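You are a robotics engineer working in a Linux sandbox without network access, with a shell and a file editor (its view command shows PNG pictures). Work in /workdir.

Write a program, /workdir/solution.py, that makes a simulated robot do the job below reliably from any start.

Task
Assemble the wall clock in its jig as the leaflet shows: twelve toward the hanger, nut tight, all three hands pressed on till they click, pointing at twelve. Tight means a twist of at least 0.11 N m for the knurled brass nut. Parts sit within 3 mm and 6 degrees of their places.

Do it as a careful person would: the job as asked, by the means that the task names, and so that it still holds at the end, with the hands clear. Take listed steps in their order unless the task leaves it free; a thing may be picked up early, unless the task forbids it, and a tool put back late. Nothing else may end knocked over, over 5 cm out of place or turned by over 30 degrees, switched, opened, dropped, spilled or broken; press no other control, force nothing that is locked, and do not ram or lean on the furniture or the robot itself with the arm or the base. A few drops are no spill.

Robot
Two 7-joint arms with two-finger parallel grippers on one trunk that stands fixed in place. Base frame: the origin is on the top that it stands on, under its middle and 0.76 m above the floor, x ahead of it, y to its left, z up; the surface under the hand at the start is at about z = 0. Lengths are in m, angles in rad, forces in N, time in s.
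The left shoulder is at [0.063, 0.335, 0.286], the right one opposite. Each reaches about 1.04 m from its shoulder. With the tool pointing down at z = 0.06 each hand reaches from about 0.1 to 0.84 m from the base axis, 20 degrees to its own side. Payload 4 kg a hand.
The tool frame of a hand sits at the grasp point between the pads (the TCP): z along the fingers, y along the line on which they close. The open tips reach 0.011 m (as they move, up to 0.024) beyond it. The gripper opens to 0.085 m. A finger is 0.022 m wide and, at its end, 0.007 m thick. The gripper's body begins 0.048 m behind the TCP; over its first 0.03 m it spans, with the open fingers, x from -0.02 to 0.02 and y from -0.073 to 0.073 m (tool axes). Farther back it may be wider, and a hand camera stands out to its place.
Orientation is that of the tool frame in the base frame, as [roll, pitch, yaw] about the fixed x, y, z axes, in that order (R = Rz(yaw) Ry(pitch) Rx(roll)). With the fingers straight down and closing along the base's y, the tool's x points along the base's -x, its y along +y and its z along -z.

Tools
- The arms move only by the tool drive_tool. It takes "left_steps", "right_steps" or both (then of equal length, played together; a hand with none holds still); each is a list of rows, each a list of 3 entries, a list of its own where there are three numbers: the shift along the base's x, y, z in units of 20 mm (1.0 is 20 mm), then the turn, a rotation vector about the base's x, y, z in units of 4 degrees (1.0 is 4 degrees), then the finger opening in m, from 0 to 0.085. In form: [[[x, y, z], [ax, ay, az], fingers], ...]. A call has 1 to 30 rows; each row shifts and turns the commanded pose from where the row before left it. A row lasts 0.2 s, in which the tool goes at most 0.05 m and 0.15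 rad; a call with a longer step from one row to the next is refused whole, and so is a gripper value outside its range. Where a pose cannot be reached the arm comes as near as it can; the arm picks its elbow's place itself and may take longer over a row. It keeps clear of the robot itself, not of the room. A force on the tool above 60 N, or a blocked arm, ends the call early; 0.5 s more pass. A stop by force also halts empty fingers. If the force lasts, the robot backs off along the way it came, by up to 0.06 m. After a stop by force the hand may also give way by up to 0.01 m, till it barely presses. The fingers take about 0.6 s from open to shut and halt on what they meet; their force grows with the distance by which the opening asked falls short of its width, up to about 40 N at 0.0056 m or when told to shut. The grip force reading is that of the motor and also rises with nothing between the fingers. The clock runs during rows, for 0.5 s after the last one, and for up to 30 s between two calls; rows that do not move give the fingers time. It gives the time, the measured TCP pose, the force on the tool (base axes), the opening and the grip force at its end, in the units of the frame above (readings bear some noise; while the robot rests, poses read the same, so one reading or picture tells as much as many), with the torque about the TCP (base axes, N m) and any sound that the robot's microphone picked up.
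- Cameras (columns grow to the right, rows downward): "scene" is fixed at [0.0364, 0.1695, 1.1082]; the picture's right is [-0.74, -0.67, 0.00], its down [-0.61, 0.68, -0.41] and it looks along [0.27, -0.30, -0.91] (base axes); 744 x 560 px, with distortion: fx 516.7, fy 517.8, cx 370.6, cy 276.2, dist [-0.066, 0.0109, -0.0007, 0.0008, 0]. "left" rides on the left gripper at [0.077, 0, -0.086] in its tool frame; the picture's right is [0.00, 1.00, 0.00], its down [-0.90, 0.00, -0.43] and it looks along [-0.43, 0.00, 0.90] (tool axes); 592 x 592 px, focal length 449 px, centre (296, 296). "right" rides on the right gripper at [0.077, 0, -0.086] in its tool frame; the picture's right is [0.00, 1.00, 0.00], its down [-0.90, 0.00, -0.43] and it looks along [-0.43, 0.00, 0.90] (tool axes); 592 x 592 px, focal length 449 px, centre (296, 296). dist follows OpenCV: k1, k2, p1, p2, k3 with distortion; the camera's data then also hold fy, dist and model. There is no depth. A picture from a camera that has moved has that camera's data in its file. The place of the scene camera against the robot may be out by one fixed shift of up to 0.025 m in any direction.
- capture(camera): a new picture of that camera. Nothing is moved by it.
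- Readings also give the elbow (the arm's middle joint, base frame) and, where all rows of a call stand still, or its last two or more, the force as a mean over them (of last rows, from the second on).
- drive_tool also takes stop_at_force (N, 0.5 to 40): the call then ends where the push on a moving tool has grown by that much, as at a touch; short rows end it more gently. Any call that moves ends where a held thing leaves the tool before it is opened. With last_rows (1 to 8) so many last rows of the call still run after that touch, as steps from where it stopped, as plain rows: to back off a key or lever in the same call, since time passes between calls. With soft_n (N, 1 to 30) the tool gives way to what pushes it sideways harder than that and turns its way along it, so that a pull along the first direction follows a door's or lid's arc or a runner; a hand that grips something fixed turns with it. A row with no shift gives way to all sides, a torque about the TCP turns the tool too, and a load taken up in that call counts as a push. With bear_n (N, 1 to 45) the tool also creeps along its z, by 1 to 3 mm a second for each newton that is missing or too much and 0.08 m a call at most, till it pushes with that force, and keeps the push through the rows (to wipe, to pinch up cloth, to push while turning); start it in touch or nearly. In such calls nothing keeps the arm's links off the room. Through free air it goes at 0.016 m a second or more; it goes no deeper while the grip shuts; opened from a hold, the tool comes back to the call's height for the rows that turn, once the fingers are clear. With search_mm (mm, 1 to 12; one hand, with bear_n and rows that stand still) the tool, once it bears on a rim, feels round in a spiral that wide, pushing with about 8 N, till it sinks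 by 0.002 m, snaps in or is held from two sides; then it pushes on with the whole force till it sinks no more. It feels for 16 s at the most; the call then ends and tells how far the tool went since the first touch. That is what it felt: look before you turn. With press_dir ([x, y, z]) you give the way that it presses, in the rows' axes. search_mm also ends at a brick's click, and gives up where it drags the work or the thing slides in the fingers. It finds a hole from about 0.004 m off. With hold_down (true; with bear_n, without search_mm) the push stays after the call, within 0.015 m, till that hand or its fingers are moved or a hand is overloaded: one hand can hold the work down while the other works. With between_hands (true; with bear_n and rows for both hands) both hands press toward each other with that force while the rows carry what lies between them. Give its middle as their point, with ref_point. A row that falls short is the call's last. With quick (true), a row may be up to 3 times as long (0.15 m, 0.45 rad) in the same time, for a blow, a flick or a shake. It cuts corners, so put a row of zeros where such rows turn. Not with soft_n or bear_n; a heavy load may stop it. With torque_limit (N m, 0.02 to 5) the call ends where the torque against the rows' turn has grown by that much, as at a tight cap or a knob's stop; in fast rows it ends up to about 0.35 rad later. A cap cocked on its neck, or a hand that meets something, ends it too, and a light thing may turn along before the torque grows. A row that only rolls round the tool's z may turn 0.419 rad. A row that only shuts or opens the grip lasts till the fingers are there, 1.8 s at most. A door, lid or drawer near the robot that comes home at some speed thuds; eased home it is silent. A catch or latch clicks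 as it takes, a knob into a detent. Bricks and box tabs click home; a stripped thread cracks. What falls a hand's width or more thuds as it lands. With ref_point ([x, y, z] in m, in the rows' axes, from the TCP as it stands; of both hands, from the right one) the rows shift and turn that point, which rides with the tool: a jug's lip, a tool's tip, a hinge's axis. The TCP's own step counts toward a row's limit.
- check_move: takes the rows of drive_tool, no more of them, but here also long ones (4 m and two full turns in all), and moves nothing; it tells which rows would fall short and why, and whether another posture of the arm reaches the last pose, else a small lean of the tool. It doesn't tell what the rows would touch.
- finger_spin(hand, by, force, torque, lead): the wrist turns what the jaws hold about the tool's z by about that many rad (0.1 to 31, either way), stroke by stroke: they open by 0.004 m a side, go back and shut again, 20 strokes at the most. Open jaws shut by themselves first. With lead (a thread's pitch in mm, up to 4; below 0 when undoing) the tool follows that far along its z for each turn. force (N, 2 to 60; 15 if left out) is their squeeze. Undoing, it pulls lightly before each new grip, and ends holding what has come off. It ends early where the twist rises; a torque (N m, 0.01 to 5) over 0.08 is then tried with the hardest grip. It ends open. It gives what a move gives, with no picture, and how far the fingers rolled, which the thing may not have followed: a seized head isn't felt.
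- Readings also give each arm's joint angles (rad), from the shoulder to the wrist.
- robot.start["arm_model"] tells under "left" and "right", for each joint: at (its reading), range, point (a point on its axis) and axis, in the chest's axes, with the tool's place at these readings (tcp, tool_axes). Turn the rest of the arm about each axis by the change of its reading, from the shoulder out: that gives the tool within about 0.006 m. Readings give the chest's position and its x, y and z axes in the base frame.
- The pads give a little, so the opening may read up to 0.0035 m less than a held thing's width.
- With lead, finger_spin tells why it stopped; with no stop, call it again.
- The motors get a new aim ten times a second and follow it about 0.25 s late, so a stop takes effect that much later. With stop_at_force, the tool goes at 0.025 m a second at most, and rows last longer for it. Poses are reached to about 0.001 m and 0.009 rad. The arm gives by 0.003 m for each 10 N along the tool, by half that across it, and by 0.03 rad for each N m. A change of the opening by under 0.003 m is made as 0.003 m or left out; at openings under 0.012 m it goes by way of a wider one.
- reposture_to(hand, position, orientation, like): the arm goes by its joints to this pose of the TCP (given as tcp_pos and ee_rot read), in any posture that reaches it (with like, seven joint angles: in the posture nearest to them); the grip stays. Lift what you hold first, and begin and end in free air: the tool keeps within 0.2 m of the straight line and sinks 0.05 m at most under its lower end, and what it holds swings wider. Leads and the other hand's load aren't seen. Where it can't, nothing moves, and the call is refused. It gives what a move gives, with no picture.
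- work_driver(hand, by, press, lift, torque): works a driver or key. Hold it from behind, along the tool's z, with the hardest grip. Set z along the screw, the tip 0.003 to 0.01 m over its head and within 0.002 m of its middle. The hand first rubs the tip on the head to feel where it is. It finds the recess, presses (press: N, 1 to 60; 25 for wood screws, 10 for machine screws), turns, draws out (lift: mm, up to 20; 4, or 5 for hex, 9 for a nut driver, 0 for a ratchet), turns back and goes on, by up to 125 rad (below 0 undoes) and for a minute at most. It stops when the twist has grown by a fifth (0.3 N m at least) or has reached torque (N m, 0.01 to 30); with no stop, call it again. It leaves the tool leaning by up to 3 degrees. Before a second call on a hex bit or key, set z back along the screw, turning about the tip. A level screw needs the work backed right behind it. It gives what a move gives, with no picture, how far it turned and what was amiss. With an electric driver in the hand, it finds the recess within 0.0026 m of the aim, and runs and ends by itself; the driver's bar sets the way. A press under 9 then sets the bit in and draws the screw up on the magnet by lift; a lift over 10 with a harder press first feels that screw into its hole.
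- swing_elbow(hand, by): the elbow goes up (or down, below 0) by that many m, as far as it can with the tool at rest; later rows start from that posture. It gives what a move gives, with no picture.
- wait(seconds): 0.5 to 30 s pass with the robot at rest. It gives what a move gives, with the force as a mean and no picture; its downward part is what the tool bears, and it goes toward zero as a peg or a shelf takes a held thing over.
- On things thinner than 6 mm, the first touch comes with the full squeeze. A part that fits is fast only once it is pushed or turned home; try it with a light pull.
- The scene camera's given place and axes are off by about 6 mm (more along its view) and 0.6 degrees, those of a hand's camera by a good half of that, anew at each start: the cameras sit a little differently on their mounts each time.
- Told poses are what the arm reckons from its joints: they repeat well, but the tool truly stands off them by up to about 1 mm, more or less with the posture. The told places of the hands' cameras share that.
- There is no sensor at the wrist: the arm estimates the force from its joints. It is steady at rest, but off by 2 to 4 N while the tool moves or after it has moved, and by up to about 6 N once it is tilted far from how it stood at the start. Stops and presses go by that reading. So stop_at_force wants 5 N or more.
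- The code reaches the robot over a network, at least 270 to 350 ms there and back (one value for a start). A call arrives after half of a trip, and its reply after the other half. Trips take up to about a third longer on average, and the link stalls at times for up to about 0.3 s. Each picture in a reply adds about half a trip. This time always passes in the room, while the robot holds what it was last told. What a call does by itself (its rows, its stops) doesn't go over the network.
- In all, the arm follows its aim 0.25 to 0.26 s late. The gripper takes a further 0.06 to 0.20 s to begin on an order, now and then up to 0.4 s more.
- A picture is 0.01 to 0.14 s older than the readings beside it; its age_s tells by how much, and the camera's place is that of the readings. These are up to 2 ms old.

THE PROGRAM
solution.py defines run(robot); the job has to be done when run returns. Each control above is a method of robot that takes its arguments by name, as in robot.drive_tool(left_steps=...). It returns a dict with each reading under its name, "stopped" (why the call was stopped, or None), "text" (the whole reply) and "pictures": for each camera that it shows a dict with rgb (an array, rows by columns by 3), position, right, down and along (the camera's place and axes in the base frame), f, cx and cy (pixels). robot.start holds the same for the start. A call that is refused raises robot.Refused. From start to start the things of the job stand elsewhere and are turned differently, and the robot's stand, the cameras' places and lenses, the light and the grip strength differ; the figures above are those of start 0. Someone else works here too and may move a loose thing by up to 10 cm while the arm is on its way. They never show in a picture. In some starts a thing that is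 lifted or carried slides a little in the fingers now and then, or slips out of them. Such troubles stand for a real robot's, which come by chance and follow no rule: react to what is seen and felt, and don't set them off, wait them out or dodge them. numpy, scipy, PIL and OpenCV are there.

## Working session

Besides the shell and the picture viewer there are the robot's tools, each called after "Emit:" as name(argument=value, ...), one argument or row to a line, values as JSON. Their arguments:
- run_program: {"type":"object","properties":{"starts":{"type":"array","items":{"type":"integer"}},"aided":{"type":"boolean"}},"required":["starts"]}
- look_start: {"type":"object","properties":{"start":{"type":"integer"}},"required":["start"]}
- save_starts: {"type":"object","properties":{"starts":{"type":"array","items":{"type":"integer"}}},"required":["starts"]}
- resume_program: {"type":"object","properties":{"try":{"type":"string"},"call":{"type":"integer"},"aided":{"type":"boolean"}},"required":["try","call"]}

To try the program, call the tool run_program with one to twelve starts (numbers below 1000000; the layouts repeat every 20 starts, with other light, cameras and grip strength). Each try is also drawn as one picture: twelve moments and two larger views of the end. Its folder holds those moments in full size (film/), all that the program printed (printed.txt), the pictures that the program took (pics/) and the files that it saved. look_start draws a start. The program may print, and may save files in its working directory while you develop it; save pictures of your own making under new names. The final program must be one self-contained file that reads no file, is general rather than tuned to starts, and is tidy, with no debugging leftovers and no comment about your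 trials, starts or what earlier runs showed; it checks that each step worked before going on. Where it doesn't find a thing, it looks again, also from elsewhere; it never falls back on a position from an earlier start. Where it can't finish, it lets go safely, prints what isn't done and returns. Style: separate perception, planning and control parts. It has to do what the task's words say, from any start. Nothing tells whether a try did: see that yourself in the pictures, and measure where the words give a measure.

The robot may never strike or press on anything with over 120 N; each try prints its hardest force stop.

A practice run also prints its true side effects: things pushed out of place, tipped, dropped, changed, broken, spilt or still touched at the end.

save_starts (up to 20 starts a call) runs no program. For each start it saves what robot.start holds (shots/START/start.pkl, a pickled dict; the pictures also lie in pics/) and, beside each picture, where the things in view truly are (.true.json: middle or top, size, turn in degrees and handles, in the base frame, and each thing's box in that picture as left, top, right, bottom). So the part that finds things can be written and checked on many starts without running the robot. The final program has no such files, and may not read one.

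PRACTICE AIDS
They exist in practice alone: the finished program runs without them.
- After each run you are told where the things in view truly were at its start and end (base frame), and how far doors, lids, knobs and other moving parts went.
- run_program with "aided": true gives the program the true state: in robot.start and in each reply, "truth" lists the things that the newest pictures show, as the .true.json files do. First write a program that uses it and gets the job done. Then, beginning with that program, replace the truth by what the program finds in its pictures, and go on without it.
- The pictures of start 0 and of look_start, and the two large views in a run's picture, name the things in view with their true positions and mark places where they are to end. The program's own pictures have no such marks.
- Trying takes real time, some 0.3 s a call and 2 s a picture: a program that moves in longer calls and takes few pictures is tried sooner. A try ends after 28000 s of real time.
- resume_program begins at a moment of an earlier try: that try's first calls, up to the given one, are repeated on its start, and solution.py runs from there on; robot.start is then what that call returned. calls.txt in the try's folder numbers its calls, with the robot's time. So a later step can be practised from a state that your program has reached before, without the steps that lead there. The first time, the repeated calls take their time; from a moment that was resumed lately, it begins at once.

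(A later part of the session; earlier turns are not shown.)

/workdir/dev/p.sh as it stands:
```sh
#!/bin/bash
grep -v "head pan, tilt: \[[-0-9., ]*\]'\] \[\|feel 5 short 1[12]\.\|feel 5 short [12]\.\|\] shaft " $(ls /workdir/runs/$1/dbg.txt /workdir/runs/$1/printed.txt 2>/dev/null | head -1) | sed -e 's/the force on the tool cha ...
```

```bash
cd /workdir; cat src/e_control.py; sed -n 1,280p src/f_job.py
```

```text
# ======================================================================================
# Control: the arms
# ======================================================================================

class Setback(Exception):
    """A step went wrong, and the part has to be looked for again."""


def read_pose(reply, side):
    pose = shift(*1000 * np.array(reply[side + "_tcp_pos"]))
    pose[:3, :3] = Rotation.from_euler("xyz", reply[side + "_ee_rot"]).as_matrix()
    return pose


class Arm:
    """One arm with its gripper."""

    def __init__(self, robot, side):
        self.robot, self.side = robot, side
        self.reply = robot.start
        self.opening = FULL_OPENING
        self.aim = read_pose(self.reply, side)  # the pose last commanded
        self.clicks = 0                         # how many have been heard
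        self.settled = False                    # at rest in free air after a move long enough to be followed

    @property
    def pose(self):
        return read_pose(self.reply, self.side)

    @property
    def width(self):
        return 1000 * self.reply[self.side + "_width"]

    def reposture(self, pose, joints):
        """Go to a pose by the joints, in the posture nearest to the given one."""
        angles = Rotation.from_matrix(pose[:3, :3]).as_euler("xyz")
        self.reply = self.robot.reposture_to(hand=self.side, position=(pose[:3, 3] / 1000).tolist(),
                                             orientation=angles.tolist(), like=[float(q) for q in joints])
        self.aim, self.settled = self.pose, False

    def drive(self, steps, **options):
        """Play steps as rows; returns why the robot stopped early, or None."""
        for first in range(0, len(steps), 30):
            batch = steps[first:first + 30]
            rows = [[(s[:3] / 20).tolist(), (s[3:] / (4 * DEGREE)).tolist(), self.opening / 1000] for s in batch]
            self.reply = self.robot.drive_tool(**{self.side + "_steps": rows}, **options)
            self.clicks += sum(line.startswith("heard") and ("snap" in line or "click" in line)
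                               for line in self.reply["text"].splitlines())
            for step in batch:
                self.aim = nudged(self.aim, step)
            if self.reply["stopped"]:
                return self.reply["stopped"]
        return None

    def steps_through(self, path, stride):
        steps = []
        for start, end in zip([self.aim, *path], path):
            step = step_between(start, end)
            count = int(np.ceil(max(np.linalg.norm(step[:3]) / stride, np.linalg.norm(step[3:]) / 0.14) - 0.01))
            steps += [step / max(count, 1)] * count
        return steps or [np.zeros(6)]

    def follow(self, path, stride):
        """Go through poses in free air, by so many mm a row at most."""
        steps = self.steps_through(path, stride)
        stopped = self.drive(steps)
        miss = step_between(self.aim, self.pose)
        if stopped or np.linalg.norm(miss[:3]) > 5 or np.linalg.norm(miss[3:]) > 0.05:
            self.aim = self.pose
            raise Setback(stopped or "the arm fell short")
        self.settled = np.linalg.norm(steps[-1][:3]) > 2

    def feel(self, goal, force, stride=3.0):
        """Go straight toward a pose till something is touched; returns how far short of it the tool is."""
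        way = unit(goal[:3, 3] - self.aim[:3, 3])
        stopped = self.drive(self.steps_through([goal], stride), stop_at_force=force)
        short = (goal[:3, 3] - self.pose[:3, 3]) @ way
        self.settled = False
        if stopped:
            self.aim = shift(*-short * way) @ goal
        return short

    def grip(self, opening):
        self.opening = float(np.clip(opening, 0, FULL_OPENING))
        self.drive([np.zeros(6)] * 2)
        if 0 < self.opening < 12:
            self.opening = self.width


class WorkingArm(Arm):
    """The left arm. Its poses are reckoned from the hand camera's told place, the steadier reading."""
    HOME = tool_pose((250, 80, 320), 0)
    HOME_JOINTS = (0.8, 0.2, 0, 1.6, 0, 1.3, 2.3)

    def __init__(self, robot):
        super().__init__(robot, "left")
        self.datum = 0.0        # added to heights so that they agree with the board's top as felt
        self.offsets = []       # from the tool's own reading to the one by the camera

    @property
    def pose(self):
        offset = np.mean(self.offsets, axis=0) if self.offsets else np.zeros(3)
        return shift(*offset) @ shift(z=self.datum) @ super().pose

    @property
    def at_ease(self):
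        """Whether the joints are still about as at home, with the elbow up and the wrist not wound round."""
        joints = self.reply["left_joint angles"]
        winding = joints[6] + bearing_and_lean(self.pose)[0] - self.HOME_JOINTS[6]
        return joints[1] > 0 and abs(joints[2]) < 0.7 and abs(winding) < 1.5

    def set_datum(self, change):
        self.datum += change
        self.aim = shift(z=change) @ self.aim

    def photograph(self, camera, dial):
        picture = self.robot.capture(camera="left")["pictures"]["left"]
        told = shift(*1000 * np.array(picture["position"]))
        told[:3, :3] = Rotation.from_matrix(np.c_[picture["right"], picture["down"], picture["along"]]).as_matrix()
        tool = told @ inverse(CAMERA_MOUNT)
        if self.settled or not self.offsets:
            self.offsets.append(tool[:3, 3] - read_pose(self.reply, "left")[:3, 3])
            gain = 0.3 if len(self.offsets) > 1 else 1.0
            self.aim = nudged(self.aim, gain * step_between(self.aim, shift(z=self.datum) @ tool))
            self.settled = False
        return View(picture, shift(z=self.datum) @ tool, self.width, camera, dial)

    def go_home(self):
        """Go straight up clear of the work, and from there by the joints to the home posture."""
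        if self.aim[2, 3] < 230:
            self.drive(self.steps_through([shift(z=230 - self.aim[2, 3]) @ self.aim], 30))
        self.reposture(self.HOME, self.HOME_JOINTS)

    def ease(self):
        if not self.at_ease:
            self.go_home()

    def wipe(self, way, force):
        """Go along a surface, pressing on it."""
        self.drive(self.steps_through([shift(*way) @ self.aim], 3), bear_n=force)
        self.aim, self.settled = self.pose, False

    def screw(self, angle, pitch, torque):
        """Turn what is between the jaws; returns whether the twist rose to the torque."""
        self.reply = self.robot.finger_spin(hand="left", by=angle, lead=pitch, torque=torque)
        self.aim, self.opening, self.settled = self.pose, self.width, False
        return "twist" in (self.reply["stopped"] or "")


class HelpingArm(Arm):
    """The right arm, which waits out of the way unless a clock hand has to be turned over."""
    DRAWN_IN = np.array([0.1, -0.15, 0, 1.6, 0, 1.95, -0.5])    # joint angles; clear of the furniture
    REACHING = np.array([0.45, 0.3, 0.15, 2.45, -1.55, 0.75, -0.55])

    def __init__(self, robot):
        super().__init__(robot, "right")
        self.stowed_joints = joints = np.array(robot.start["right_joint angles"])
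        joints[1:6] = 0.1 * np.sign(joints[1]), joints[0] - 0.12, 1.0, 0.0, 1.55

    def pose_at(self, joints):
        start = self.robot.start
        model = start["arm_model"][self.side]
        pose = shift(*1000 * np.array(model["tcp"]))
        pose[:3, :3] = np.array(model["tool_axes"]).T
        for axis, point, change in reversed(list(zip(model["axis"], model["point"], joints - model["at"]))):
            pivot = shift(*1000 * np.array(point))
            pose = pivot @ turn(*change * np.array(axis)) @ inverse(pivot) @ pose
        chest = shift(*1000 * np.array(start["chest position"]))
        chest[:3, :3] = np.array(start["chest axes"]).T
        return chest @ pose

    def take_posture(self, joints):
        self.reposture(self.pose_at(joints), joints)

    def reach(self, pose, roll):
        """Go to a pose, rolled about its z. This is by the joints, as rows would swing the elbow outward."""
        self.reposture(pose @ turn(z=roll), self.REACHING - np.r_[np.zeros(6), roll])

    def roll(self, angle):
        if self.drive([np.r_[0, 0, 0, self.aim[:3, 2] * angle / 10]] * 10):
            raise Setback("the other hand was stopped")

    def stow(self):
        self.take_posture(self.stowed_joints)


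# ======================================================================================
# The job: looking, handling, and the leaflet's steps with their checks
# ======================================================================================

SEEN = 0.27                 # the match from which a thing counts as seen
BORNE_OUT = 0.2             # the same, where touch has told already where it is
NUT_TORQUE = 0.16           # N m; more than is asked, as the wrist's reading of it is rough
THREAD_PITCH = 1.0
AIM_OFFSETS = [(0, 0), (0, 0), (0.7, 0), (-0.7, 0), (0, 0.7), (0, -0.7), (1.5, 0), (-1.5, 0),
               (0.8, 1.2), (-0.8, -1.2), (-0.8, 1.2), (0.8, -1.2), (2.4, 0), (-2.4, 0)]


class Lookout:
    """Takes the camera to where things are, and keeps the scene up to date."""

    def __init__(self, arm):
        self.arm = arm
        self.camera = Camera()
        self.scene = None
        self.shapes = {part: part.shape for part in PARTS}
        self.views = []         # those in which a part was last found

    def look(self):
        return self.arm.photograph(self.camera, self.scene and self.scene.poses.get(DIAL))

    def travel(self, goal, opening):
        """Move the empty hand, well clear of everything."""
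        points = np.r_[gripper_points(self.arm.opening), gripper_points(opening)]
        route = plan_route(self.arm.aim, goal, points, self.scene.relief(), 16)
        if route[0][2, 3] > self.arm.aim[2, 3] + 3:
            self.arm.follow(route[:1], 30)
        self.arm.opening = opening
        self.arm.follow(route, 36)

    def look_at(self, target, height, bearing=0.0, slant=14.0):
        goal = viewpoint(self.camera, np.array(target), height, bearing * DEGREE, slant * DEGREE)
        goal = self.scene.intrusion(goal) @ goal
        rise = self.scene.relief().overlap(apply(goal, gripper_points(FULL_OPENING)), 16) + 12
        self.travel(drawn_within_reach(shift(z=max(rise, 0)) @ goal), FULL_OPENING)
        return self.look()

    def survey(self):
        """Find the jig and the parts, and calibrate the camera and the tool's height on the way."""
        self.scene = scene = Scene(self.find_jig())
        scene.poses = {part: scene.board @ shift(*part.peg) for part in PARTS}
        self.touch_board()
        views = self.calibrate()
        self.arm.ease()
        self.measure_movement()
        dial = scan(DIAL.shape, views[0], scene.poses[DIAL][:3, 3], 20, [np.eye(4)], 0.8, 1)[0]
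        dial = fit(DIAL.shape, dial, views, (2, 2, 2, 1, 1), 1.5).pose
        mark = twelve_mark_shape()
        twelve = fit(mark, turned_to_match(mark, dial, views[:2]), views, (0.01, 0.01, 0.01, 0.01, 5))
        if twelve.score < SEEN:
            raise Trouble("the dial's twelve was not found")
        scene.poses[DIAL] = twelve.pose
        self.shapes[DIAL] = printed_dial(views[0], twelve.pose)
        self.camera.cast = colour_cast(views[0], twelve.pose)
        tray = self.look_at(apply(scene.board, (0, -190, 10)), 260)
        outline = Shape(spacing=6).edge(rectangle(*BOARD_HALF), 0, 1, 1)
        scene.board = level(fit(outline, scene.movement, [views[0], tray], (0.3, 0.3, 0.1, 0.01, 2), 6).pose)
        scene.poses.update({part: scene.board @ shift(*part.peg) for part in PARTS if part is not DIAL})

    def find_jig(self):
        for x, y in [(0, 0), (0, -150), (0, 150), (90, 0), (-70, 0)]:
            if x or y:
                self.arm.follow([shift(x, y) @ self.arm.HOME], 36)
            view = self.look()
            movement = locate_movement(view, (view.pose[0, 3] + 100, view.pose[1, 3], BOARD_TOP))
            if movement.score > 0.4:
                return shift(z=BOARD_TOP - movement.pose[2, 3]) @ level(movement.pose)
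        raise Trouble("the movement was not found")

    def follow_jig(self):
        """Look whether the board has been moved, with all that is on it; returns whether it has."""
        scene = self.scene
        view = self.look_at(apply(scene.movement, (0, 0, 20)), 330)
        if scene.mounted(DIAL):
            before = scene.poses[DIAL]
            found = self.identify(DIAL, [view], before[:3, 3], 110, False)
        else:
            before, found = scene.movement, locate_movement(view, scene.movement[:3, 3])
        if found.score < 0.4 or np.linalg.norm((found.pose - before)[:2, 3]) < 5:
            return False
        scene.move_all(shift(z=before[2, 3] - found.pose[2, 3]) @ level(found.pose) @ inverse(level(before)))
        self.measure_shaft()
        return True

    def touch_board(self):
        """Feel the board's top beside the jig with the shut fingers, as the datum for all heights."""
        touch = tool_pose(apply(self.scene.board, (10, -80, finger_reach(0))), 0)
        self.travel(shift(z=30) @ touch, 0)
        for start, stride in [(10, 3), (4, 1)]:
            self.arm.follow([shift(z=start) @ touch], 10)
            short = self.arm.feel(shift(z=-12) @ touch, 5, stride)
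            if short < 1:
                raise Trouble("the board is not where it was seen")
            self.arm.set_datum(12 - short)
        self.arm.follow([shift(z=30) @ touch], 10)

    def calibrate(self):
        """Look at the dial from several sides till the views agree; returns them."""
        for _ in range(3):
            dial = next(self.candidates(DIAL, self.scene.poses[DIAL][:3, 3], 0.4), None)
            if dial is None:
                raise Trouble("the dial was not found")
            face = shift(*dial.pose[:3, 3]) @ shift(z=5)
            self.scene.poses[DIAL] = level(dial.pose)
            views = [self.look_at(face[:3, 3], *stance) for stance in
                     [(230, 10, 11), (165, 15, 4), (165, 0, 24), (165, 60, 22), (165, 110, 8), (230, 130, 20)]]
            face, disagreement = calibrate(self.camera, views, face)
            if disagreement < 0.2:
                self.scene.poses[DIAL] = face @ shift(z=-5)
                return views
            self.camera.mount = CAMERA_MOUNT
        raise Trouble("the camera could not be calibrated")

    def measure_movement(self):
        """Place the shaft and the hanger exactly; their known height settles the camera's."""
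        scene, shape = self.scene, movement_shape(body=False)
        target = apply(scene.movement, (8, 0, 25))
        views = [self.look_at(target, 140, *stance) for stance in [(90, 27), (45, 0), (0, 27)]]
        guesses = [shift(*guess[:2, 3], BOARD_TOP + z) @ turn(z=heading(scene.movement))
                   for guess in scan(movement_shape(body=True), views[1], scene.movement[:3, 3], 20,
                                     [turn(z=heading(scene.movement))], 0.8, 1) for z in range(-12, 13, 3)]
        found = best_of([fit(shape, guess, views, (5, 5, 3, 0.01, 3)) for guess in guesses])
        if found.score < SEEN:
            raise Trouble("the shaft was not found")
        correction = shift(z=BOARD_TOP - found.pose[2, 3])
        self.camera.mount = inverse(correction) @ self.camera.mount
        scene.poses[DIAL] = correction @ scene.poses[DIAL]
        scene.board = scene.movement = correction @ level(found.pose)

    def measure_shaft(self):
        """Look at the shaft from two sides and place it anew: the movement has some play in the jig."""
        scene, above = self.scene, self.scene.stack_height()
        views = [self.look_at(apply(scene.movement, (0, 0, 35)), 125, bearing, 30) for bearing in (90, 0)]
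        if above < HOUR.seat + HOUR.height + 1:
            shape = shaft_shape(above)
            found = best_of([fit(shape, scene.movement @ shift(x, y), views, (1.5, 1.5, 0.3, 0.01, 0.01), 0.8)
                             for x, y in itertools.product((-0.8, 0, 0.8), repeat=2)])
            if found.score > BORNE_OUT:
                scene.movement = shift(*(found.pose - scene.movement)[:2, 3]) @ scene.movement
        if scene.mounted(DIAL):
            dial, shape = scene.poses[DIAL], self.shapes[DIAL]
            found = best_of([fit(shape, dial @ turn(z=a * DEGREE), views, (1, 1, 1, 2, 3)) for a in (0, -4, 4, -8, 8)])
            if found.score < SEEN + 0.1:
                found = best_of([found, fit(shape, turned_to_match(shape, dial, views), views, (1, 1, 1, 2, 3))])
            if found.score > SEEN:
                scene.poses[DIAL] = found.pose
        return views

    def identify(self, part, views, centre, radius, thorough):
        found = recognise(part, views, np.array(centre), radius, thorough)
        if self.shapes[part] is part.shape:
            return found
        shape = self.shapes[part]
        return fit(shape, turned_to_match(shape, found.pose, views), views, (3, 3, 3, 3, 3))

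    def confirm(self, part, pose, views):
        """The best fit of a part about where it is believed to be."""
        guesses = [pose @ shift(*s) for s in [(0, 0, 0), (0, 0, 2.5), (0, 0, -2.5), (2, 0, 0), (-2, 0, 0)]]
        if part is NUT:
            guesses += [pose @ shift(z=z) for z in (-5, 5)]
        if part.kind == "hand":
            guesses += [pose @ turn(0, 6 * DEGREE, a * DEGREE) for a in (-5, 0, 5)]
        play = (2, 2, 0.7, 2, 6) if len(views) == 1 else (2, 2, 2, 4, 6)
        return best_of([fit(self.shapes[part], guess, views, play, 2.5) for guess in guesses])

    def rested(self, part, found):
        """A sighting of a loose part, set onto what is under it; one that is far off that is less likely."""
        if self.scene.on_shaft(found.pose):
            return found
        sinkage = self.scene.relief(without=part).sinkage(part, found.pose)
        return Sighting(shift(z=sinkage * (abs(sinkage) < 3)) @ found.pose, found.score * (1 if abs(sinkage) < 5 else 0.7))

    def inspect(self, part, place):
        """Look closely at a place from three sides; gives the part's likeliest pose there, and the views."""
        height = 260 if part is DIAL else 170
        views = [self.look_at(place, height, *stance) for stance in [(150, 24), (60, 24), (0, 9)]]
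        return self.rested(part, self.identify(part, views, place, 45 if part.kind == "hand" else 20, True)), views

    def candidates(self, part, near, least):
        """Sightings that may be the part, from round a place and then from further and further off."""
        scene = self.scene
        spots = apply(scene.board, [(x, y, 10) for x in (0, -120, 100) for y in range(-300, 301, 150)])
        spots = sorted(spots, key=lambda spot: np.linalg.norm(spot - near))
        for bearing, spot in [(0, near), (90, near), (170, near), *itertools.product([0], spots)]:
            self.arm.ease()
            view = self.look_at((*spot[:2], BOARD_TOP + 10), 330 if part is DIAL else 260, bearing)
            sightings = [self.identify(part, [view], centre, radius, False)
                         for centre, radius in search_areas(scene, part, spot, bearing * DEGREE)]
            sightings.sort(key=lambda sighting: -sighting.score)
            yield from (sighting for sighting in sightings[:2] if sighting.score > least)

    def search(self, part):
        """Look for a lost part; gives it, and the views that show it."""
        tried, findings = [], []
        for candidate in self.candidates(part, self.scene.last_seen[part], BORNE_OUT):
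            place = part.middle(candidate.pose)
            if all(np.linalg.norm((place - other)[:2]) > 15 for other in tried):
                tried.append(place)
                findings.append(self.inspect(part, place))
                if findings[-1][0].score > SEEN or len(tried) == 10:
                    break
        found, views = max(findings, key=lambda finding: finding[0].score, default=(best_of([]), []))
        if found.score < BORNE_OUT:
            raise Trouble(f"the {part.name} was not found")
        return found, views

    def find(self, part):
        """Bring a part's pose in the scene up to date."""
        scene = self.scene
        if part in scene.poses:
            pose = scene.poses[part]
            if scene.mounted(part):
                views, least = self.measure_shaft(), BORNE_OUT
            else:
                views, least = [self.look_at(part.middle(pose), 230 if part is DIAL else 150)], SEEN + 0.1
            found = self.confirm(part, pose, views)
            if found.score > least:
                found = self.rested(part, found) if part in scene.last_seen else found
                scene.poses[part], self.views = found.pose, views
                return
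            if self.follow_jig():
                self.find(part)
                return
            scene.lose(part, part.middle(pose))
        found, self.views = self.search(part)
        scene.poses[part] = found.pose

    def still_there(self, part):
        """Refine the pose of the part just found with one more view; returns whether that bears it out.

        Where the part has been found again just where it was missed, it is the view that is poor.
        """
        scene = self.scene
        pose, view = scene.poses[part], self.look()
        found = self.confirm(part, pose, [*self.views, view])
        least = 0.1 if scene.mounted(part) else BORNE_OUT
        if np.linalg.norm((found.pose - pose)[:3, 3]) < 3 and match(self.shapes[part], found.pose, [view]) > least:
            scene.poses[part] = found.pose
        elif np.linalg.norm(part.middle(pose) - scene.last_seen.get(part, np.inf)) > 2:
            scene.lose(part, part.middle(pose))
        return part in scene.poses

    def check_held(self, part, held):
        """Where a held part is in the tool's frame now: it may have slid in the fingers."""
        view, shape = self.look(), self.shapes[part]
        found = fit(shape, view.tool @ held, [view], (1.0, 1.0, 0.4, 2.5, 4), 1.5)
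        slid = best_of([fit(shape, view.tool @ nudged(held, np.r_[x, 0, 0, 0, pitch * DEGREE, 0]), [view],
                            (3, 1.0, 1.5, 8, 4))
                        for x in (-7, -3.5, 0, 3.5, 7) for pitch in (-16, 0, 16)])
        if slid.score > 1.5 * found.score + 0.03:
            found = slid
        return inverse(view.tool) @ found.pose if found.score > BORNE_OUT else held


@dataclass
class Load:
    """What is in the fingers."""
    part: Part
    held: np.ndarray        # its pose in the tool's frame
    width: float

    def points(self):
        """Points on it and on the gripper, in the tool's frame."""
        skin = self.part.shape.skin[::11 if self.part is DIAL else 3]
        return np.r_[gripper_points(self.width), apply(self.held, skin)]


class Assembler:
    """Carries out the leaflet's steps."""

    def __init__(self, robot):
        self.arm = WorkingArm(robot)
        self.helper = HelpingArm(robot)
        self.eyes = Lookout(self.arm)
        self.load = None
        self.failed_grasps = []
```

```bash
cd /workdir; sed -n 281,604p src/f_job.py
```

```text
        self.fastened = set()   # the nut once it is tight, and the hands that have clicked
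        self.clicks_counted = 0
        self.done = []

    @property
    def scene(self):
        return self.eyes.scene

    def assemble(self):
        self.helper.stow()
        self.arm.go_home()
        self.eyes.survey()
        for part in PARTS:
            self.fit_part(part)
            self.done.append(part)

    def fit_part(self, part):
        """Look where the part is and take the next step from there, till it is seen to be fitted."""
        upset = False
        for _ in range(30):
            try:
                if upset:
                    self.recover()
                upset = False
                self.arm.ease()
                self.eyes.find(part)
                step = self.next_step(part)
                if step is None:
                    return
                step(part)
            except Setback as setback:
                print(f"{part.name}: {setback}; trying again")
                upset = True
        raise Trouble(f"the {part.name} could not be fitted")

    def next_step(self, part):
        scene, fastened = self.scene, part in self.fastened
        needs_fastening = part is NUT or part.kind == "hand"
        if not scene.mounted(part) or scene.rise(part) > (part.slack if needs_fastening else 2.5):
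            return self.bring
        if part is NUT:
            twist = scene.skew(DIAL) if fastened else scene.twist(DIAL)
        else:
            twist = scene.twist(part)
        if abs(twist) > (4 if fastened else 2.5) * DEGREE:
            return self.straighten_dial if part is NUT else self.straighten
        if needs_fastening and (not fastened or scene.rise(part) > 1.5):
            return self.tighten_nut if part is NUT else self.press_hand
        return None

    # ---- Handling

    def holding(self):
        return self.load is not None and self.arm.width > max(self.load.width - 2.5, 1.0)

    def require_hold(self):
        if not self.holding():
            raise Setback("it left the fingers")

    def drag_clear(self, part, tool, way):
        """Press on a part with the shut fingers and slide it along."""
        arm, scene = self.arm, self.scene
        self.eyes.travel(shift(z=20) @ tool, 0)
        arm.feel(shift(z=-4) @ tool, 5)
        scene.lose(part, part.middle(scene.poses[part]) + way)
        arm.wipe(way, 8)
        arm.go_home()
        self.failed_grasps.clear()

    def take_hold(self, part):
        """Close the fingers on a part, after a last look from just over it."""
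        arm, scene = self.arm, self.scene
        pose = scene.poses[part]
        grasp = plan_grasp(scene, part, pose, self.failed_grasps)
        if (grasp is None or len(self.failed_grasps) > 1) and part is not DIAL and not scene.mounted(part):
            drag = plan_drag(scene, part, pose)
            if drag:
                self.drag_clear(part, *drag)
                raise Setback("it had to be drawn into the open")
        if grasp is None:
            scene.lose(part, part.middle(pose))
            raise Setback("it lies where the fingers can't get at it")
        self.eyes.travel(grasp.tool @ shift(z=-part.height - 14), grasp.opening)
        if not self.eyes.still_there(part):
            raise Setback("it is no longer where it was")
        self.failed_grasps.append(grasp.tool)
        grasp.tool = shift(*apply(scene.poses[part], grasp.site) - apply(pose, grasp.site)) @ grasp.tool
        arm.follow([grasp.tool @ shift(z=-part.height - 7)], 8)
        if arm.feel(grasp.tool, 5) > grasp.spare + 1:
            raise Setback("the fingers met something")
        grasp.tool = arm.pose
        if grasp.by_touch:
            arm.feel(shift(z=-3) @ arm.aim, 5, 1.0)
        arm.grip(part.width - 4 if part is GASKET and not grasp.by_faces else 0)
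        if not max(grasp.width - 3.5, 0.6) < arm.width < grasp.width + 3.5:
            raise Setback("the fingers missed it")
        self.load = Load(part, gripped(grasp, scene.poses.pop(part)), arm.width)

    def lift(self):
        """Draw the held part slowly up off whatever it sits on."""
        rise = self.scene.relief().overlap(apply(self.arm.aim, self.load.points()), 2)
        self.arm.follow([shift(z=max(rise, 0) + 3) @ self.arm.aim], 5)
        self.require_hold()

    def carry(self, goal, via=()):
        self.arm.follow(plan_route(self.arm.aim, goal, self.load.points(), self.scene.relief(), 7, via, low=True), 12)
        self.require_hold()

    def review_hold(self):
        """Look at the part in the fingers; returns whether it has slid there."""
        load, before = self.load, self.load.held
        load.held = self.eyes.check_held(load.part, before)
        if np.linalg.norm((load.held - before)[:3, 3]) > 2.5:   # what lies under it may mislead: look again beside that
            self.arm.follow([shift(z=8) @ self.arm.aim, shift(0, -25, 8) @ self.arm.aim], 8)
            self.require_hold()
            load.held = self.eyes.check_held(load.part, before)
        return np.linalg.norm((load.held - before)[:3, 3]) > 1.2

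    def bring(self, part):
        """Take a part to the shaft or, where the grip is unfit for that, to the board for a better one."""
        self.fastened.discard(part)
        self.clicks_counted = self.arm.clicks
        self.take_hold(part)
        self.lift()
        self.failed_grasps.clear()
        self.review_hold()
        handover = plan_handover(part, self.load.held)
        if handover:
            self.turn_over(handover)
            self.review_hold()
        if self.thread_on():
            self.release()
        else:
            self.set_down()
            self.eyes.measure_shaft()

    def thread_on(self):
        """Take the held part down over the shaft, feeling round for it; returns whether it went on."""
        arm, scene, load = self.arm, self.scene, self.load
        hover = shift(z=SHAFT_TOP + 6 - load.part.seat)
        goal = mounting_pose(scene, load.part, load.held)
        if goal is None:
            return False
        self.carry(hover @ goal, lane(scene, load.part, arm.aim[:3, 3]))
        misses = 0
        for _ in range(len(AIM_OFFSETS) + 4):
            if self.review_hold():
                misses = 0
            goal = mounting_pose(scene, load.part, load.held)
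            if goal is None or misses == len(AIM_OFFSETS):
                break
            goal = shift(*AIM_OFFSETS[misses]) @ goal
            if np.linalg.norm(step_between(arm.aim, hover @ goal)) > 0.3:
                arm.follow([shift(z=-1.5) @ hover @ goal], 5)
            short = arm.feel(shift(z=0.6) @ goal, 5)
            self.require_hold()
            if short + 0.6 < load.part.slack:
                return True
            arm.follow([hover @ goal], 6)
            self.require_hold()
            misses += 1
        return False

    def turn_over(self, plan):
        """Pass the held hand's blade to the other arm, which rolls it upright, and take its hub back."""
        arm, helper, load = self.arm, self.helper, self.load
        self.carry(plan.offer)
        roll, beside = plan.rolls[0], plan.helping @ shift(z=-70)
        helper.grip(30)
        helper.take_posture(helper.DRAWN_IN)
        helper.reach(beside, roll)
        try:
            helper.reach(plan.helping, roll)
            helper.grip(0)
            if helper.width < 0.4:
                raise Setback("the other hand missed its blade")
            arm.grip(30)
            arm.follow([arm.aim @ shift(z=-30)], 10)
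            helper.roll(plan.rolls[1] - roll)
            roll = plan.rolls[1]
            arm.follow([plan.retake @ shift(z=-30), plan.retake], 10)
            arm.grip(0)
            load.held, load.width = inverse(plan.retake) @ plan.upright, load.part.width
        finally:
            helper.grip(30)
            helper.reach(beside, roll)
            helper.take_posture(helper.DRAWN_IN)
            helper.stow()
        self.require_hold()

    def set_down(self):
        load = self.load
        goal = plan_set_down(self.scene, load.part, load.held, self.arm.aim, load.width + 8)
        if goal is None:
            raise Setback("there is no room to put it down")
        self.carry(shift(z=12) @ goal)
        self.arm.feel(shift(z=0.5) @ goal, 5)
        self.release()
        self.scene.lose(load.part, load.part.middle(self.scene.poses[load.part]))

    def release(self):
        load, self.load = self.load, None
        self.scene.poses[load.part] = self.arm.pose @ load.held
        self.arm.grip(max(load.width + 9, 15))
        self.back_off()

    def back_off(self):
        self.arm.follow([self.arm.aim @ shift(z=-22)], 10)

    def recover(self):
        """After a setback, get the fingers empty and clear, and the arm at ease."""
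        arm = self.arm
        if self.holding():
            with suppress(Setback):
                self.lift()
                self.set_down()
        if self.load is not None:
            if arm.width > arm.opening + 0.8:   # it is still there, though not as it was gripped
                arm.feel(shift(z=-arm.aim[2, 3]) @ arm.aim, 5)
            self.scene.lose(self.load.part, self.load.part.middle(arm.pose @ self.load.held))
            self.load = None
        arm.grip(max(arm.width + 6, arm.opening))
        try:
            self.back_off()
        except Setback:
            arm.go_home()

    # ---- Work on the shaft

    def straighten(self, part):
        """Turn the dial or a hand on the shaft till it points at twelve."""
        angle = -self.scene.twist(part)
        if abs(angle) > 20 * DEGREE and part not in self.fastened and self.scene.stack_height() < part.seat + 9:
            return self.bring(part)
        self.take_hold(part)
        self.arm.follow(turning_path(self.scene, self.arm.aim, np.clip(angle, -20 * DEGREE, 20 * DEGREE)), 3)
        self.release()

    def straighten_dial(self, nut):
        """Turn the dial under the nut, which is eased first if it is tight."""
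        if nut in self.fastened:
            self.undo_nut(0.5)
            self.eyes.find(DIAL)
        self.straighten(DIAL)

    def reach_round_nut(self):
        self.eyes.travel(shift(z=30) @ nut_grip(self.scene), NUT.width + 12)

    def turn_nut(self, angle, torque):
        """Turn the nut from a fresh hold low round it; returns whether it resisted."""
        self.arm.grip(NUT.width + 12)
        if self.arm.feel(shift(z=max(angle, 0) / (2 * np.pi) * THREAD_PITCH) @ nut_grip(self.scene), 5) > 4:
            raise Setback("the fingers met something")
        return self.arm.screw(angle, np.sign(angle) * THREAD_PITCH, torque)

    def leave_nut(self):
        self.arm.grip(NUT.width + 12)
        self.arm.go_home()

    def undo_nut(self, turns):
        self.fastened.discard(NUT)
        self.reach_round_nut()
        self.turn_nut(-2 * np.pi * turns, 2 * NUT_TORQUE)
        self.leave_nut()

    def tighten_nut(self, nut):
        """Screw the nut down till it resists three times in a row.

        One that jammed on the way is undone first, and one that doesn't bite is put on anew.
        """
        if nut in self.fastened:
            self.undo_nut(2)
        self.reach_round_nut()
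        to_go, stops = 2 * np.pi * (max(self.scene.rise(nut), 0) / THREAD_PITCH + 1), 0
        while to_go > 0 and stops < 3:
            angle = 0.6 if stops else np.clip(to_go, 0.6, 4 * np.pi)
            stops = stops + 1 if self.turn_nut(angle, NUT_TORQUE) else 0
            to_go -= min(angle, 0.2) if stops else angle
        self.leave_nut()
        self.scene.poses[nut] = self.scene.seat(nut)
        if stops == 3:
            self.fastened.add(nut)
            return
        self.eyes.find(nut)
        if self.scene.rise(nut) > 4.5:
            self.bring(nut)

    def press_hand(self, part):
        """Press on the hub with the fingertips, either side of the shaft, till the hand clicks."""
        arm, scene = self.arm, self.scene
        top = part.shape.skin[:, 2].max() + (2 if part is SECOND else 0)
        home = tool_pose(apply(scene.seat(part), (0, 0, top + finger_reach(8))), heading(scene.movement))
        self.eyes.travel(shift(z=SHAFT_TOP + 12 - part.seat) @ home, 20)
        arm.grip(0 if part is SECOND else 8)
        arm.feel(home, 5)
        for force in (24, 34):
            if arm.clicks == self.clicks_counted:
                arm.feel(shift(z=-force * 0.6) @ home, force, 1.0)
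        if arm.clicks > self.clicks_counted:
            self.fastened.add(part)
        self.clicks_counted = arm.clicks
        arm.grip(13)
        self.back_off()

    def withdraw(self):
        """Leave the hand empty, open and well above the work."""
        if self.scene is not None:
            if self.done != PARTS:
                self.recover()
            self.eyes.travel(tool_pose(apply(self.scene.board, (0, 0, 220)), 0), FULL_OPENING)


def run(robot):
    assembler = Assembler(robot)
    try:
        assembler.assemble()
    except (Trouble, Setback, robot.Refused) as trouble:
        print("Stopped:", trouble)
    try:
        assembler.withdraw()
    except (Setback, robot.Refused) as trouble:
        print("Could not withdraw the hand:", trouble)
    missing = [part.name for part in PARTS if part not in assembler.done]
    print("Not fitted: " + ", ".join(missing) if missing else "The clock is assembled.")
```

```bash
cd /workdir; ls runs/035_start710; sed -n 110,200p runs/035_start710/calls.txt | cut -c1-260; sed -n 1,400p runs/035_start710/dbg.txt | sed -n '/^\[215/,/^\[598/p' | cut -c1-260
```

```text
calls.txt
dbg.txt
film
film.png
log.pkl
pics
printed.txt
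solution.py
110 210.9 s drive_tool
111 211.2 s capture
112 215.5 s drive_tool
113 215.8 s capture
114 217.8 s drive_tool
115 221.9 s drive_tool
116 223.2 s drive_tool
117 226.1 s drive_tool
118 275.0 s finger_spin
119 276.2 s drive_tool
120 278.9 s drive_tool
121 346.6 s finger_spin
122 347.8 s drive_tool
123 350.2 s drive_tool
124 356.3 s finger_spin
125 357.5 s drive_tool
126 359.4 s drive_tool
127 407.9 s finger_spin
128 409.7 s drive_tool
129 412.4 s drive_tool
130 437.9 s finger_spin
131 439.2 s drive_tool
132 443.7 s drive_tool
133 455.4 s finger_spin
134 456.6 s drive_tool
135 457.7 s drive_tool
136 469.2 s finger_spin
137 470.4 s drive_tool
138 472.2 s drive_tool
139 480.4 s reposture_to
140 484.6 s drive_tool
141 484.9 s capture
142 489.2 s drive_tool
143 489.5 s capture
144 491.9 s drive_tool
145 496.1 s drive_tool
146 497.3 s drive_tool
147 500.1 s drive_tool
148 512.4 s finger_spin
149 513.6 s drive_tool
150 515.4 s drive_tool
151 522.0 s reposture_to
152 526.2 s drive_tool
153 526.5 s capture
154 530.5 s drive_tool
155 530.9 s capture
156 533.3 s drive_tool
157 534.7 s drive_tool
158 535.0 s capture
159 536.9 s drive_tool
160 539.1 s drive_tool
161 540.7 s drive_tool
162 543.0 s drive_tool
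163 545.2 s drive_tool
164 547.3 s drive_tool
165 548.7 s drive_tool
166 550.2 s drive_tool
167 554.1 s drive_tool
168 554.4 s capture
169 558.7 s drive_tool
170 559.2 s capture
171 562.3 s drive_tool
172 563.4 s drive_tool
173 563.7 s capture
174 567.0 s drive_tool
175 567.3 s capture
176 575.5 s drive_tool
177 575.8 s capture
178 580.1 s drive_tool
179 580.5 s capture
180 583.8 s drive_tool
181 584.1 s capture
182 591.5 s drive_tool
183 591.8 s capture
184 593.5 s drive_tool
185 595.3 s drive_tool
186 596.9 s drive_tool
187 598.7 s drive_tool
188 599.1 s capture
189 602.8 s drive_tool
190 603.1 s capture
191 604.6 s drive_tool
192 607.3 s drive_tool
193 609.0 s drive_tool
194 609.4 s capture
195 612.3 s drive_tool
196 614.0 s drive_tool
197 614.3 s capture
198 615.8 s drive_tool
199 618.5 s drive_tool
200 620.2 s drive_tool
[215 c113 p36] shaft 305.39 79.06
[215 c113 p36]  confirm nut 2 [305.4  79.3  72.9] t[1. 0.] h0.0 0.48 
[278 c120 p36]   !! drive_tool None ['left hand out of reach, approached as far as the arm can: row 6 (row 6: joint 6, 7 at its end (1 is at the shoulder); short by 0.001 m and 0.052 rad)'] [0.3042, 0.0808, 0.0941] 0.0308 
[278 c120 p36]   feel 5 short 1.8 F [-1.5, 0.0, -2.7]
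[346 c121 p36]   !! finger_spin the twist at the wrist rose to the torque asked for ['fingers rolled: 10.769', 'strokes: 6'] [0.304, 0.0799, 0.0911] 0.0308 [ 0.1  0.7 -1.1  2.1  0.9  0.9  0.8]
[356 c124 p36]   !! finger_spin None ['fingers rolled: 0.593', 'strokes: 1'] [0.3042, 0.0797, 0.0929] 0.0308 [ 0.2  0.6 -0.9  2.1  0.7  0.7  0.5]
[412 c129 p36]   !! drive_tool None ['left hand out of reach, approached as far as the arm can: row 6 (row 6: joint 6, 7 at its end (1 is at the shoulder); short by 0.001 m and 0.052 rad)'] [0.3035, 0.0801, 0.0946] 0.0328 
[437 c130 p36]   !! finger_spin the twist at the wrist rose to the torque asked for ['fingers rolled: 1.257', 'strokes: 3'] [0.3049, 0.08, 0.0924] 0.0296 [-0.   1.4 -1.8  2.1  1.3  1.6  1.8]
[455 c133 p36]   !! finger_spin the twist at the wrist rose to the torque asked for ['fingers rolled: 0.035', 'strokes: 2'] [0.3044, 0.0804, 0.0945] 0.0308 [-0.   1.  -1.5  2.1  1.1  1.2 -0.4]
[469 c136 p36]   !! finger_spin the twist at the wrist rose to the torque asked for ['fingers rolled: 0.035', 'strokes: 2'] [0.3045, 0.08, 0.0933] 0.0299 [-0.   1.  -1.4  2.1  1.1  1.2 -0.4]
[480 c139 p36]   home left
[489 c143 p38] shaft 306.03 79.08
[489 c143 p38]  dial skew -8.7 
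[489 c143 p38]  confirm nut 2 [306.   78.9  66.5] t[1. 2.] h1.9 0.39 
[512 c148 p38]   !! finger_spin the twist at the wrist rose to the torque asked for ['fingers rolled: -0.209', 'strokes: 2'] [0.3049, 0.0792, 0.0933] 0.0308 [ 0.8  0.4  0.   2.1 -0.   0.6  0.3]
[522 c151 p38]   home left
[530 c155 p40] shaft 306.31 79.31
[530 c155 p40]  dial skew -10.5 
[530 c155 p40]  confirm dial 2 [306.   79.8  59.7] t[-0.  0.] h-10.6 0.69 
[534 c158 p41]  confirm dial 3 [306.   79.7  59.7] t[-0.  0.] h-10.5 0.65 
[543 c162 p41] >> nut: the arm fell short; trying again
[547 c164 p41]   feel 5 short 106.2 F [-2.9, -1.0, -3.7]
[558 c170 p43] shaft 306.31 79.31
[558 c170 p43]  confirm nut 2 [306.5  79.8  68.6] t[-1.  1.] h2.0 0.18 
[583 c181 p48]  inspect nut [306.2  78.6  78.1] t[ 6. 10.] h-0.3 0.40 
[583 c181 p48]  grasp nut (array([306.6,  79.2, 103.8]), array([60.,  0., -0.]), 'cost 0.6 open 34 spare 3.0', array([0., 0., 4.]), np.False_)
[591 c183 p49]  confirm nut 4 [306.2  78.6  78. ] t[6. 9.] h-0.1 0.40 
[598 c188 p50]  held nut [-0.2 -0.3 -0.2] [-1.5 -1.   0.7] 
```

```bash
cd /workdir; dev/p.sh 035_start705 1 300 | grep -v "home \|heard: snap\|feel 24" | cut -c1-220
```

```text
[58 c34 p12] survey mov [304.7 130.8 40. ] t[0. 0.] h-0.1 board h0.11 datum 0.31 mount [-2.5 0.5 9.1] off [ 0.5 1. -0.2] cast [ 5.7 11.2]
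[80 c46 p16] feel 5 short 16.4 F [0.3, 1.1, 0.5]
[86 c49 p17] feel 5 short 16.3 F [0.0, 1.8, 0.7]
[92 c53 p18] feel 5 short 15.9 F [0.9, 1.5, 1.5]
[94 c55 p19] held gasket [-0.1 0. -0.1] [-0.1 2.6 -0.1] 
[99 c57 p19] feel 5 short 15.3 F [0.7, 1.3, 1.3]
[119 c68 p22] confirm gasket 2 [304.6 131.5 56.9] t[0. 0.] h-0.2 0.50 
[140 c79 p25] held dial [-0.6 -1.1 -0.2] [ 0.4 -0.2 0.4] 
[147 c80 p25] !! drive_tool None [': row 23 (row 23: joint 1 at its end ; short by 0.003 m and 0.017 rad)'] [0.309, 0.0618, 0.1285] 0.0065 
[149 c82 p26] !! drive_tool None [': row 3 (row 3: joint 1 at its end ; short by 0.004 m and 0.0 rad)'] [0.3102, 0.0618, 0.1225] 0.0065 
[149 c82 p26] feel 5 short 32.9 F [-0.2, 1.1, 0.2]
[152 c83 p26] >> dial: the arm fell short; trying again
[153 c84 p26] set down [353.9 230.3 55.8] t[-0. 1.] h-0.3 [ 0. 0. -0.]
[193 c100 p30] inspect dial [352.8 229.9 48.1] t[1. 6.] h-0.5 0.71 
[203 c102 p31] confirm dial 4 [352.9 229.7 48.5] t[1. 6.] h-0.4 0.70 
[210 c107 p32] held dial [ 0.3 -1.1 -0.4] [ 0.3 0.3 -0.4] 
[232 c116 p35] dial skew 2.0 
[232 c116 p35] confirm dial 2 [303.6 131.5 59.9] t[ 0. -0.] h1.9 0.73 
[259 c129 p39] feel 5 short 3.1 F [0.2, 1.0, 2.3]
[271 c136 p41] confirm washer 2 [303.9 131. 65.6] t[-1. 2.] h0.5 0.47 
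[287 c144 p43] !! drive_tool the held thing left the tool [] [0.3565, -0.1318, 0.0868] 0.0 
[287 c144 p43] >> nut: the held thing left the tool; trying again
[310 c155 p47] inspect nut [ 356.5 -130.8 50. ] t[-0. -2.] h-0.2 0.56 
[315 c157 p48] confirm nut 4 [ 356.4 -130.9 49.5] t[ 1. -1.] h-0.1 0.55 
[337 c167 p50] feel 5 short 4.6 F [-1.1, 1.5, 2.5]
[350 c174 p52] confirm nut 2 [304.4 131.4 72.9] t[1. 0.] h-10.1 0.53 
[412 c180 p52] !! drive_tool None [': row 7 (row 7: joint 6, 7 at its end ; short by 0.001 m and 0.122 rad)'] [0.3024, 0.1305, 0.0933] 0.0309 
[534 c186 p52] !! drive_tool None [': row 6 (row 6: joint 6, 7 at its end ; short by 0.001 m and 0.052 rad)'] [0.3033, 0.1315, 0.0937] 0.0309 
[557 c187 p52] !! finger_spin TWIST ['fingers rolled: 0.489', 'strokes: 2'] [0.3049, 0.1309, 0.0939] 0.0309 [-0.2 1.1 -1.5 2.2 1.2 1.2 -0.2]
[572 c190 p52] !! finger_spin TWIST ['fingers rolled: 0.314', 'strokes: 2'] [0.3046, 0.1295, 0.0931] 0.0309 [-0.2 1. -1.5 2.2 1.2 1.2 -0.1]
[588 c193 p52] !! finger_spin TWIST ['fingers rolled: 0.419', 'strokes: 2'] [0.3048, 0.1303, 0.0932] 0.0309 [-0.2 1. -1.5 2.2 1.2 1.2 -0. ]
[607 c200 p54] dial skew 0.3 
[607 c200 p54] confirm nut 2 [304.7 131.2 66.9] t[ 1. -2.] h1.9 0.41 
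[641 c218 p60] confirm hour hand 2 [304.4 131.2 77. ] t[ 6. -1.] h-0.3 0.45 
[665 c229 p62] confirm hour hand 2 [304.8 131. 75.6] t[ 0. -1.] h-0.1 0.45 
[682 c239 p65] !! drive_tool the held thing left the tool [] [0.2814, -0.0451, 0.0893] 0.0 
[682 c239 p65] >> minute hand: the held thing left the tool; trying again
[711 c250 p69] inspect minute hand [275. -57.6 46.1] t[53. 88.] h-3.0 0.29 
[711 c250 p69] grasp minute hand (([285.3, -54.4, 68.3]), ([ 7., 0., -0.]), 'cost 9.2 open 16 spare 1.2', ([17, 0, 5]), np.True_)
[739 c252 p70] confirm minute hand 4 [275. -57.7 47.2] t[46. 87.] h-3.2 0.31 
[748 c257 p71] held minute hand [0.4 1.3 0.1] [ 1.7 -0. 0.3] 
[810 c274 p72] held minute hand [-1. -0.2 0.2] [-0.3 -0.2 -0.6] 
[821 c277 p73] held minute hand [-1.4 0.1 -0.2] [-1.1 4. 0.4] 
[825 c279 p73] feel 5 short 4.1 F [0.0, 1.4, 1.5]
[842 c287 p75] dial skew -0.7 
[842 c287 p75] confirm minute hand 2 [304.1 130.5 83.5] t[ 1. -1.] h0.6 0.20 
[866 c298 p77] confirm minute hand 2 [304.4 130.6 81.8] t[0. 1.] h-7.2 0.57 
[870 c301 p78] confirm minute hand 3 [304.4 130.6 81.7] t[0. 1.] h-7.3 0.56 
[877 c305 p78] !! drive_tool None ['heard: pop'] [0.3036, 0.1298, 0.1061] 0.0143 
[889 c311 p80] confirm minute hand 2 [304.3 130.8 81.9] t[ 6. -0.] h-1.2 0.57 
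[926 c330 p86] confirm second hand 2 [304.4 131.4 89.2] t[ 4. -1.] h-3.8 0.49 
[931 c333 p87] confirm second hand 3 [304.4 131.3 89.2] t[ 4. -0.] h-3.8 0.53 
[949 c343 p89] confirm second hand 2 [303.9 130.5 89.1] t[ 5. -0.] h-2.1 0.49 
[972 c354 p91] confirm second hand 2 [304.8 131.2 87.5] t[ 1. -1.] h-2.3 0.54 
[976 c356 p91] >> The clock is assembled.
[976 c356 p91] end cpu 117
```

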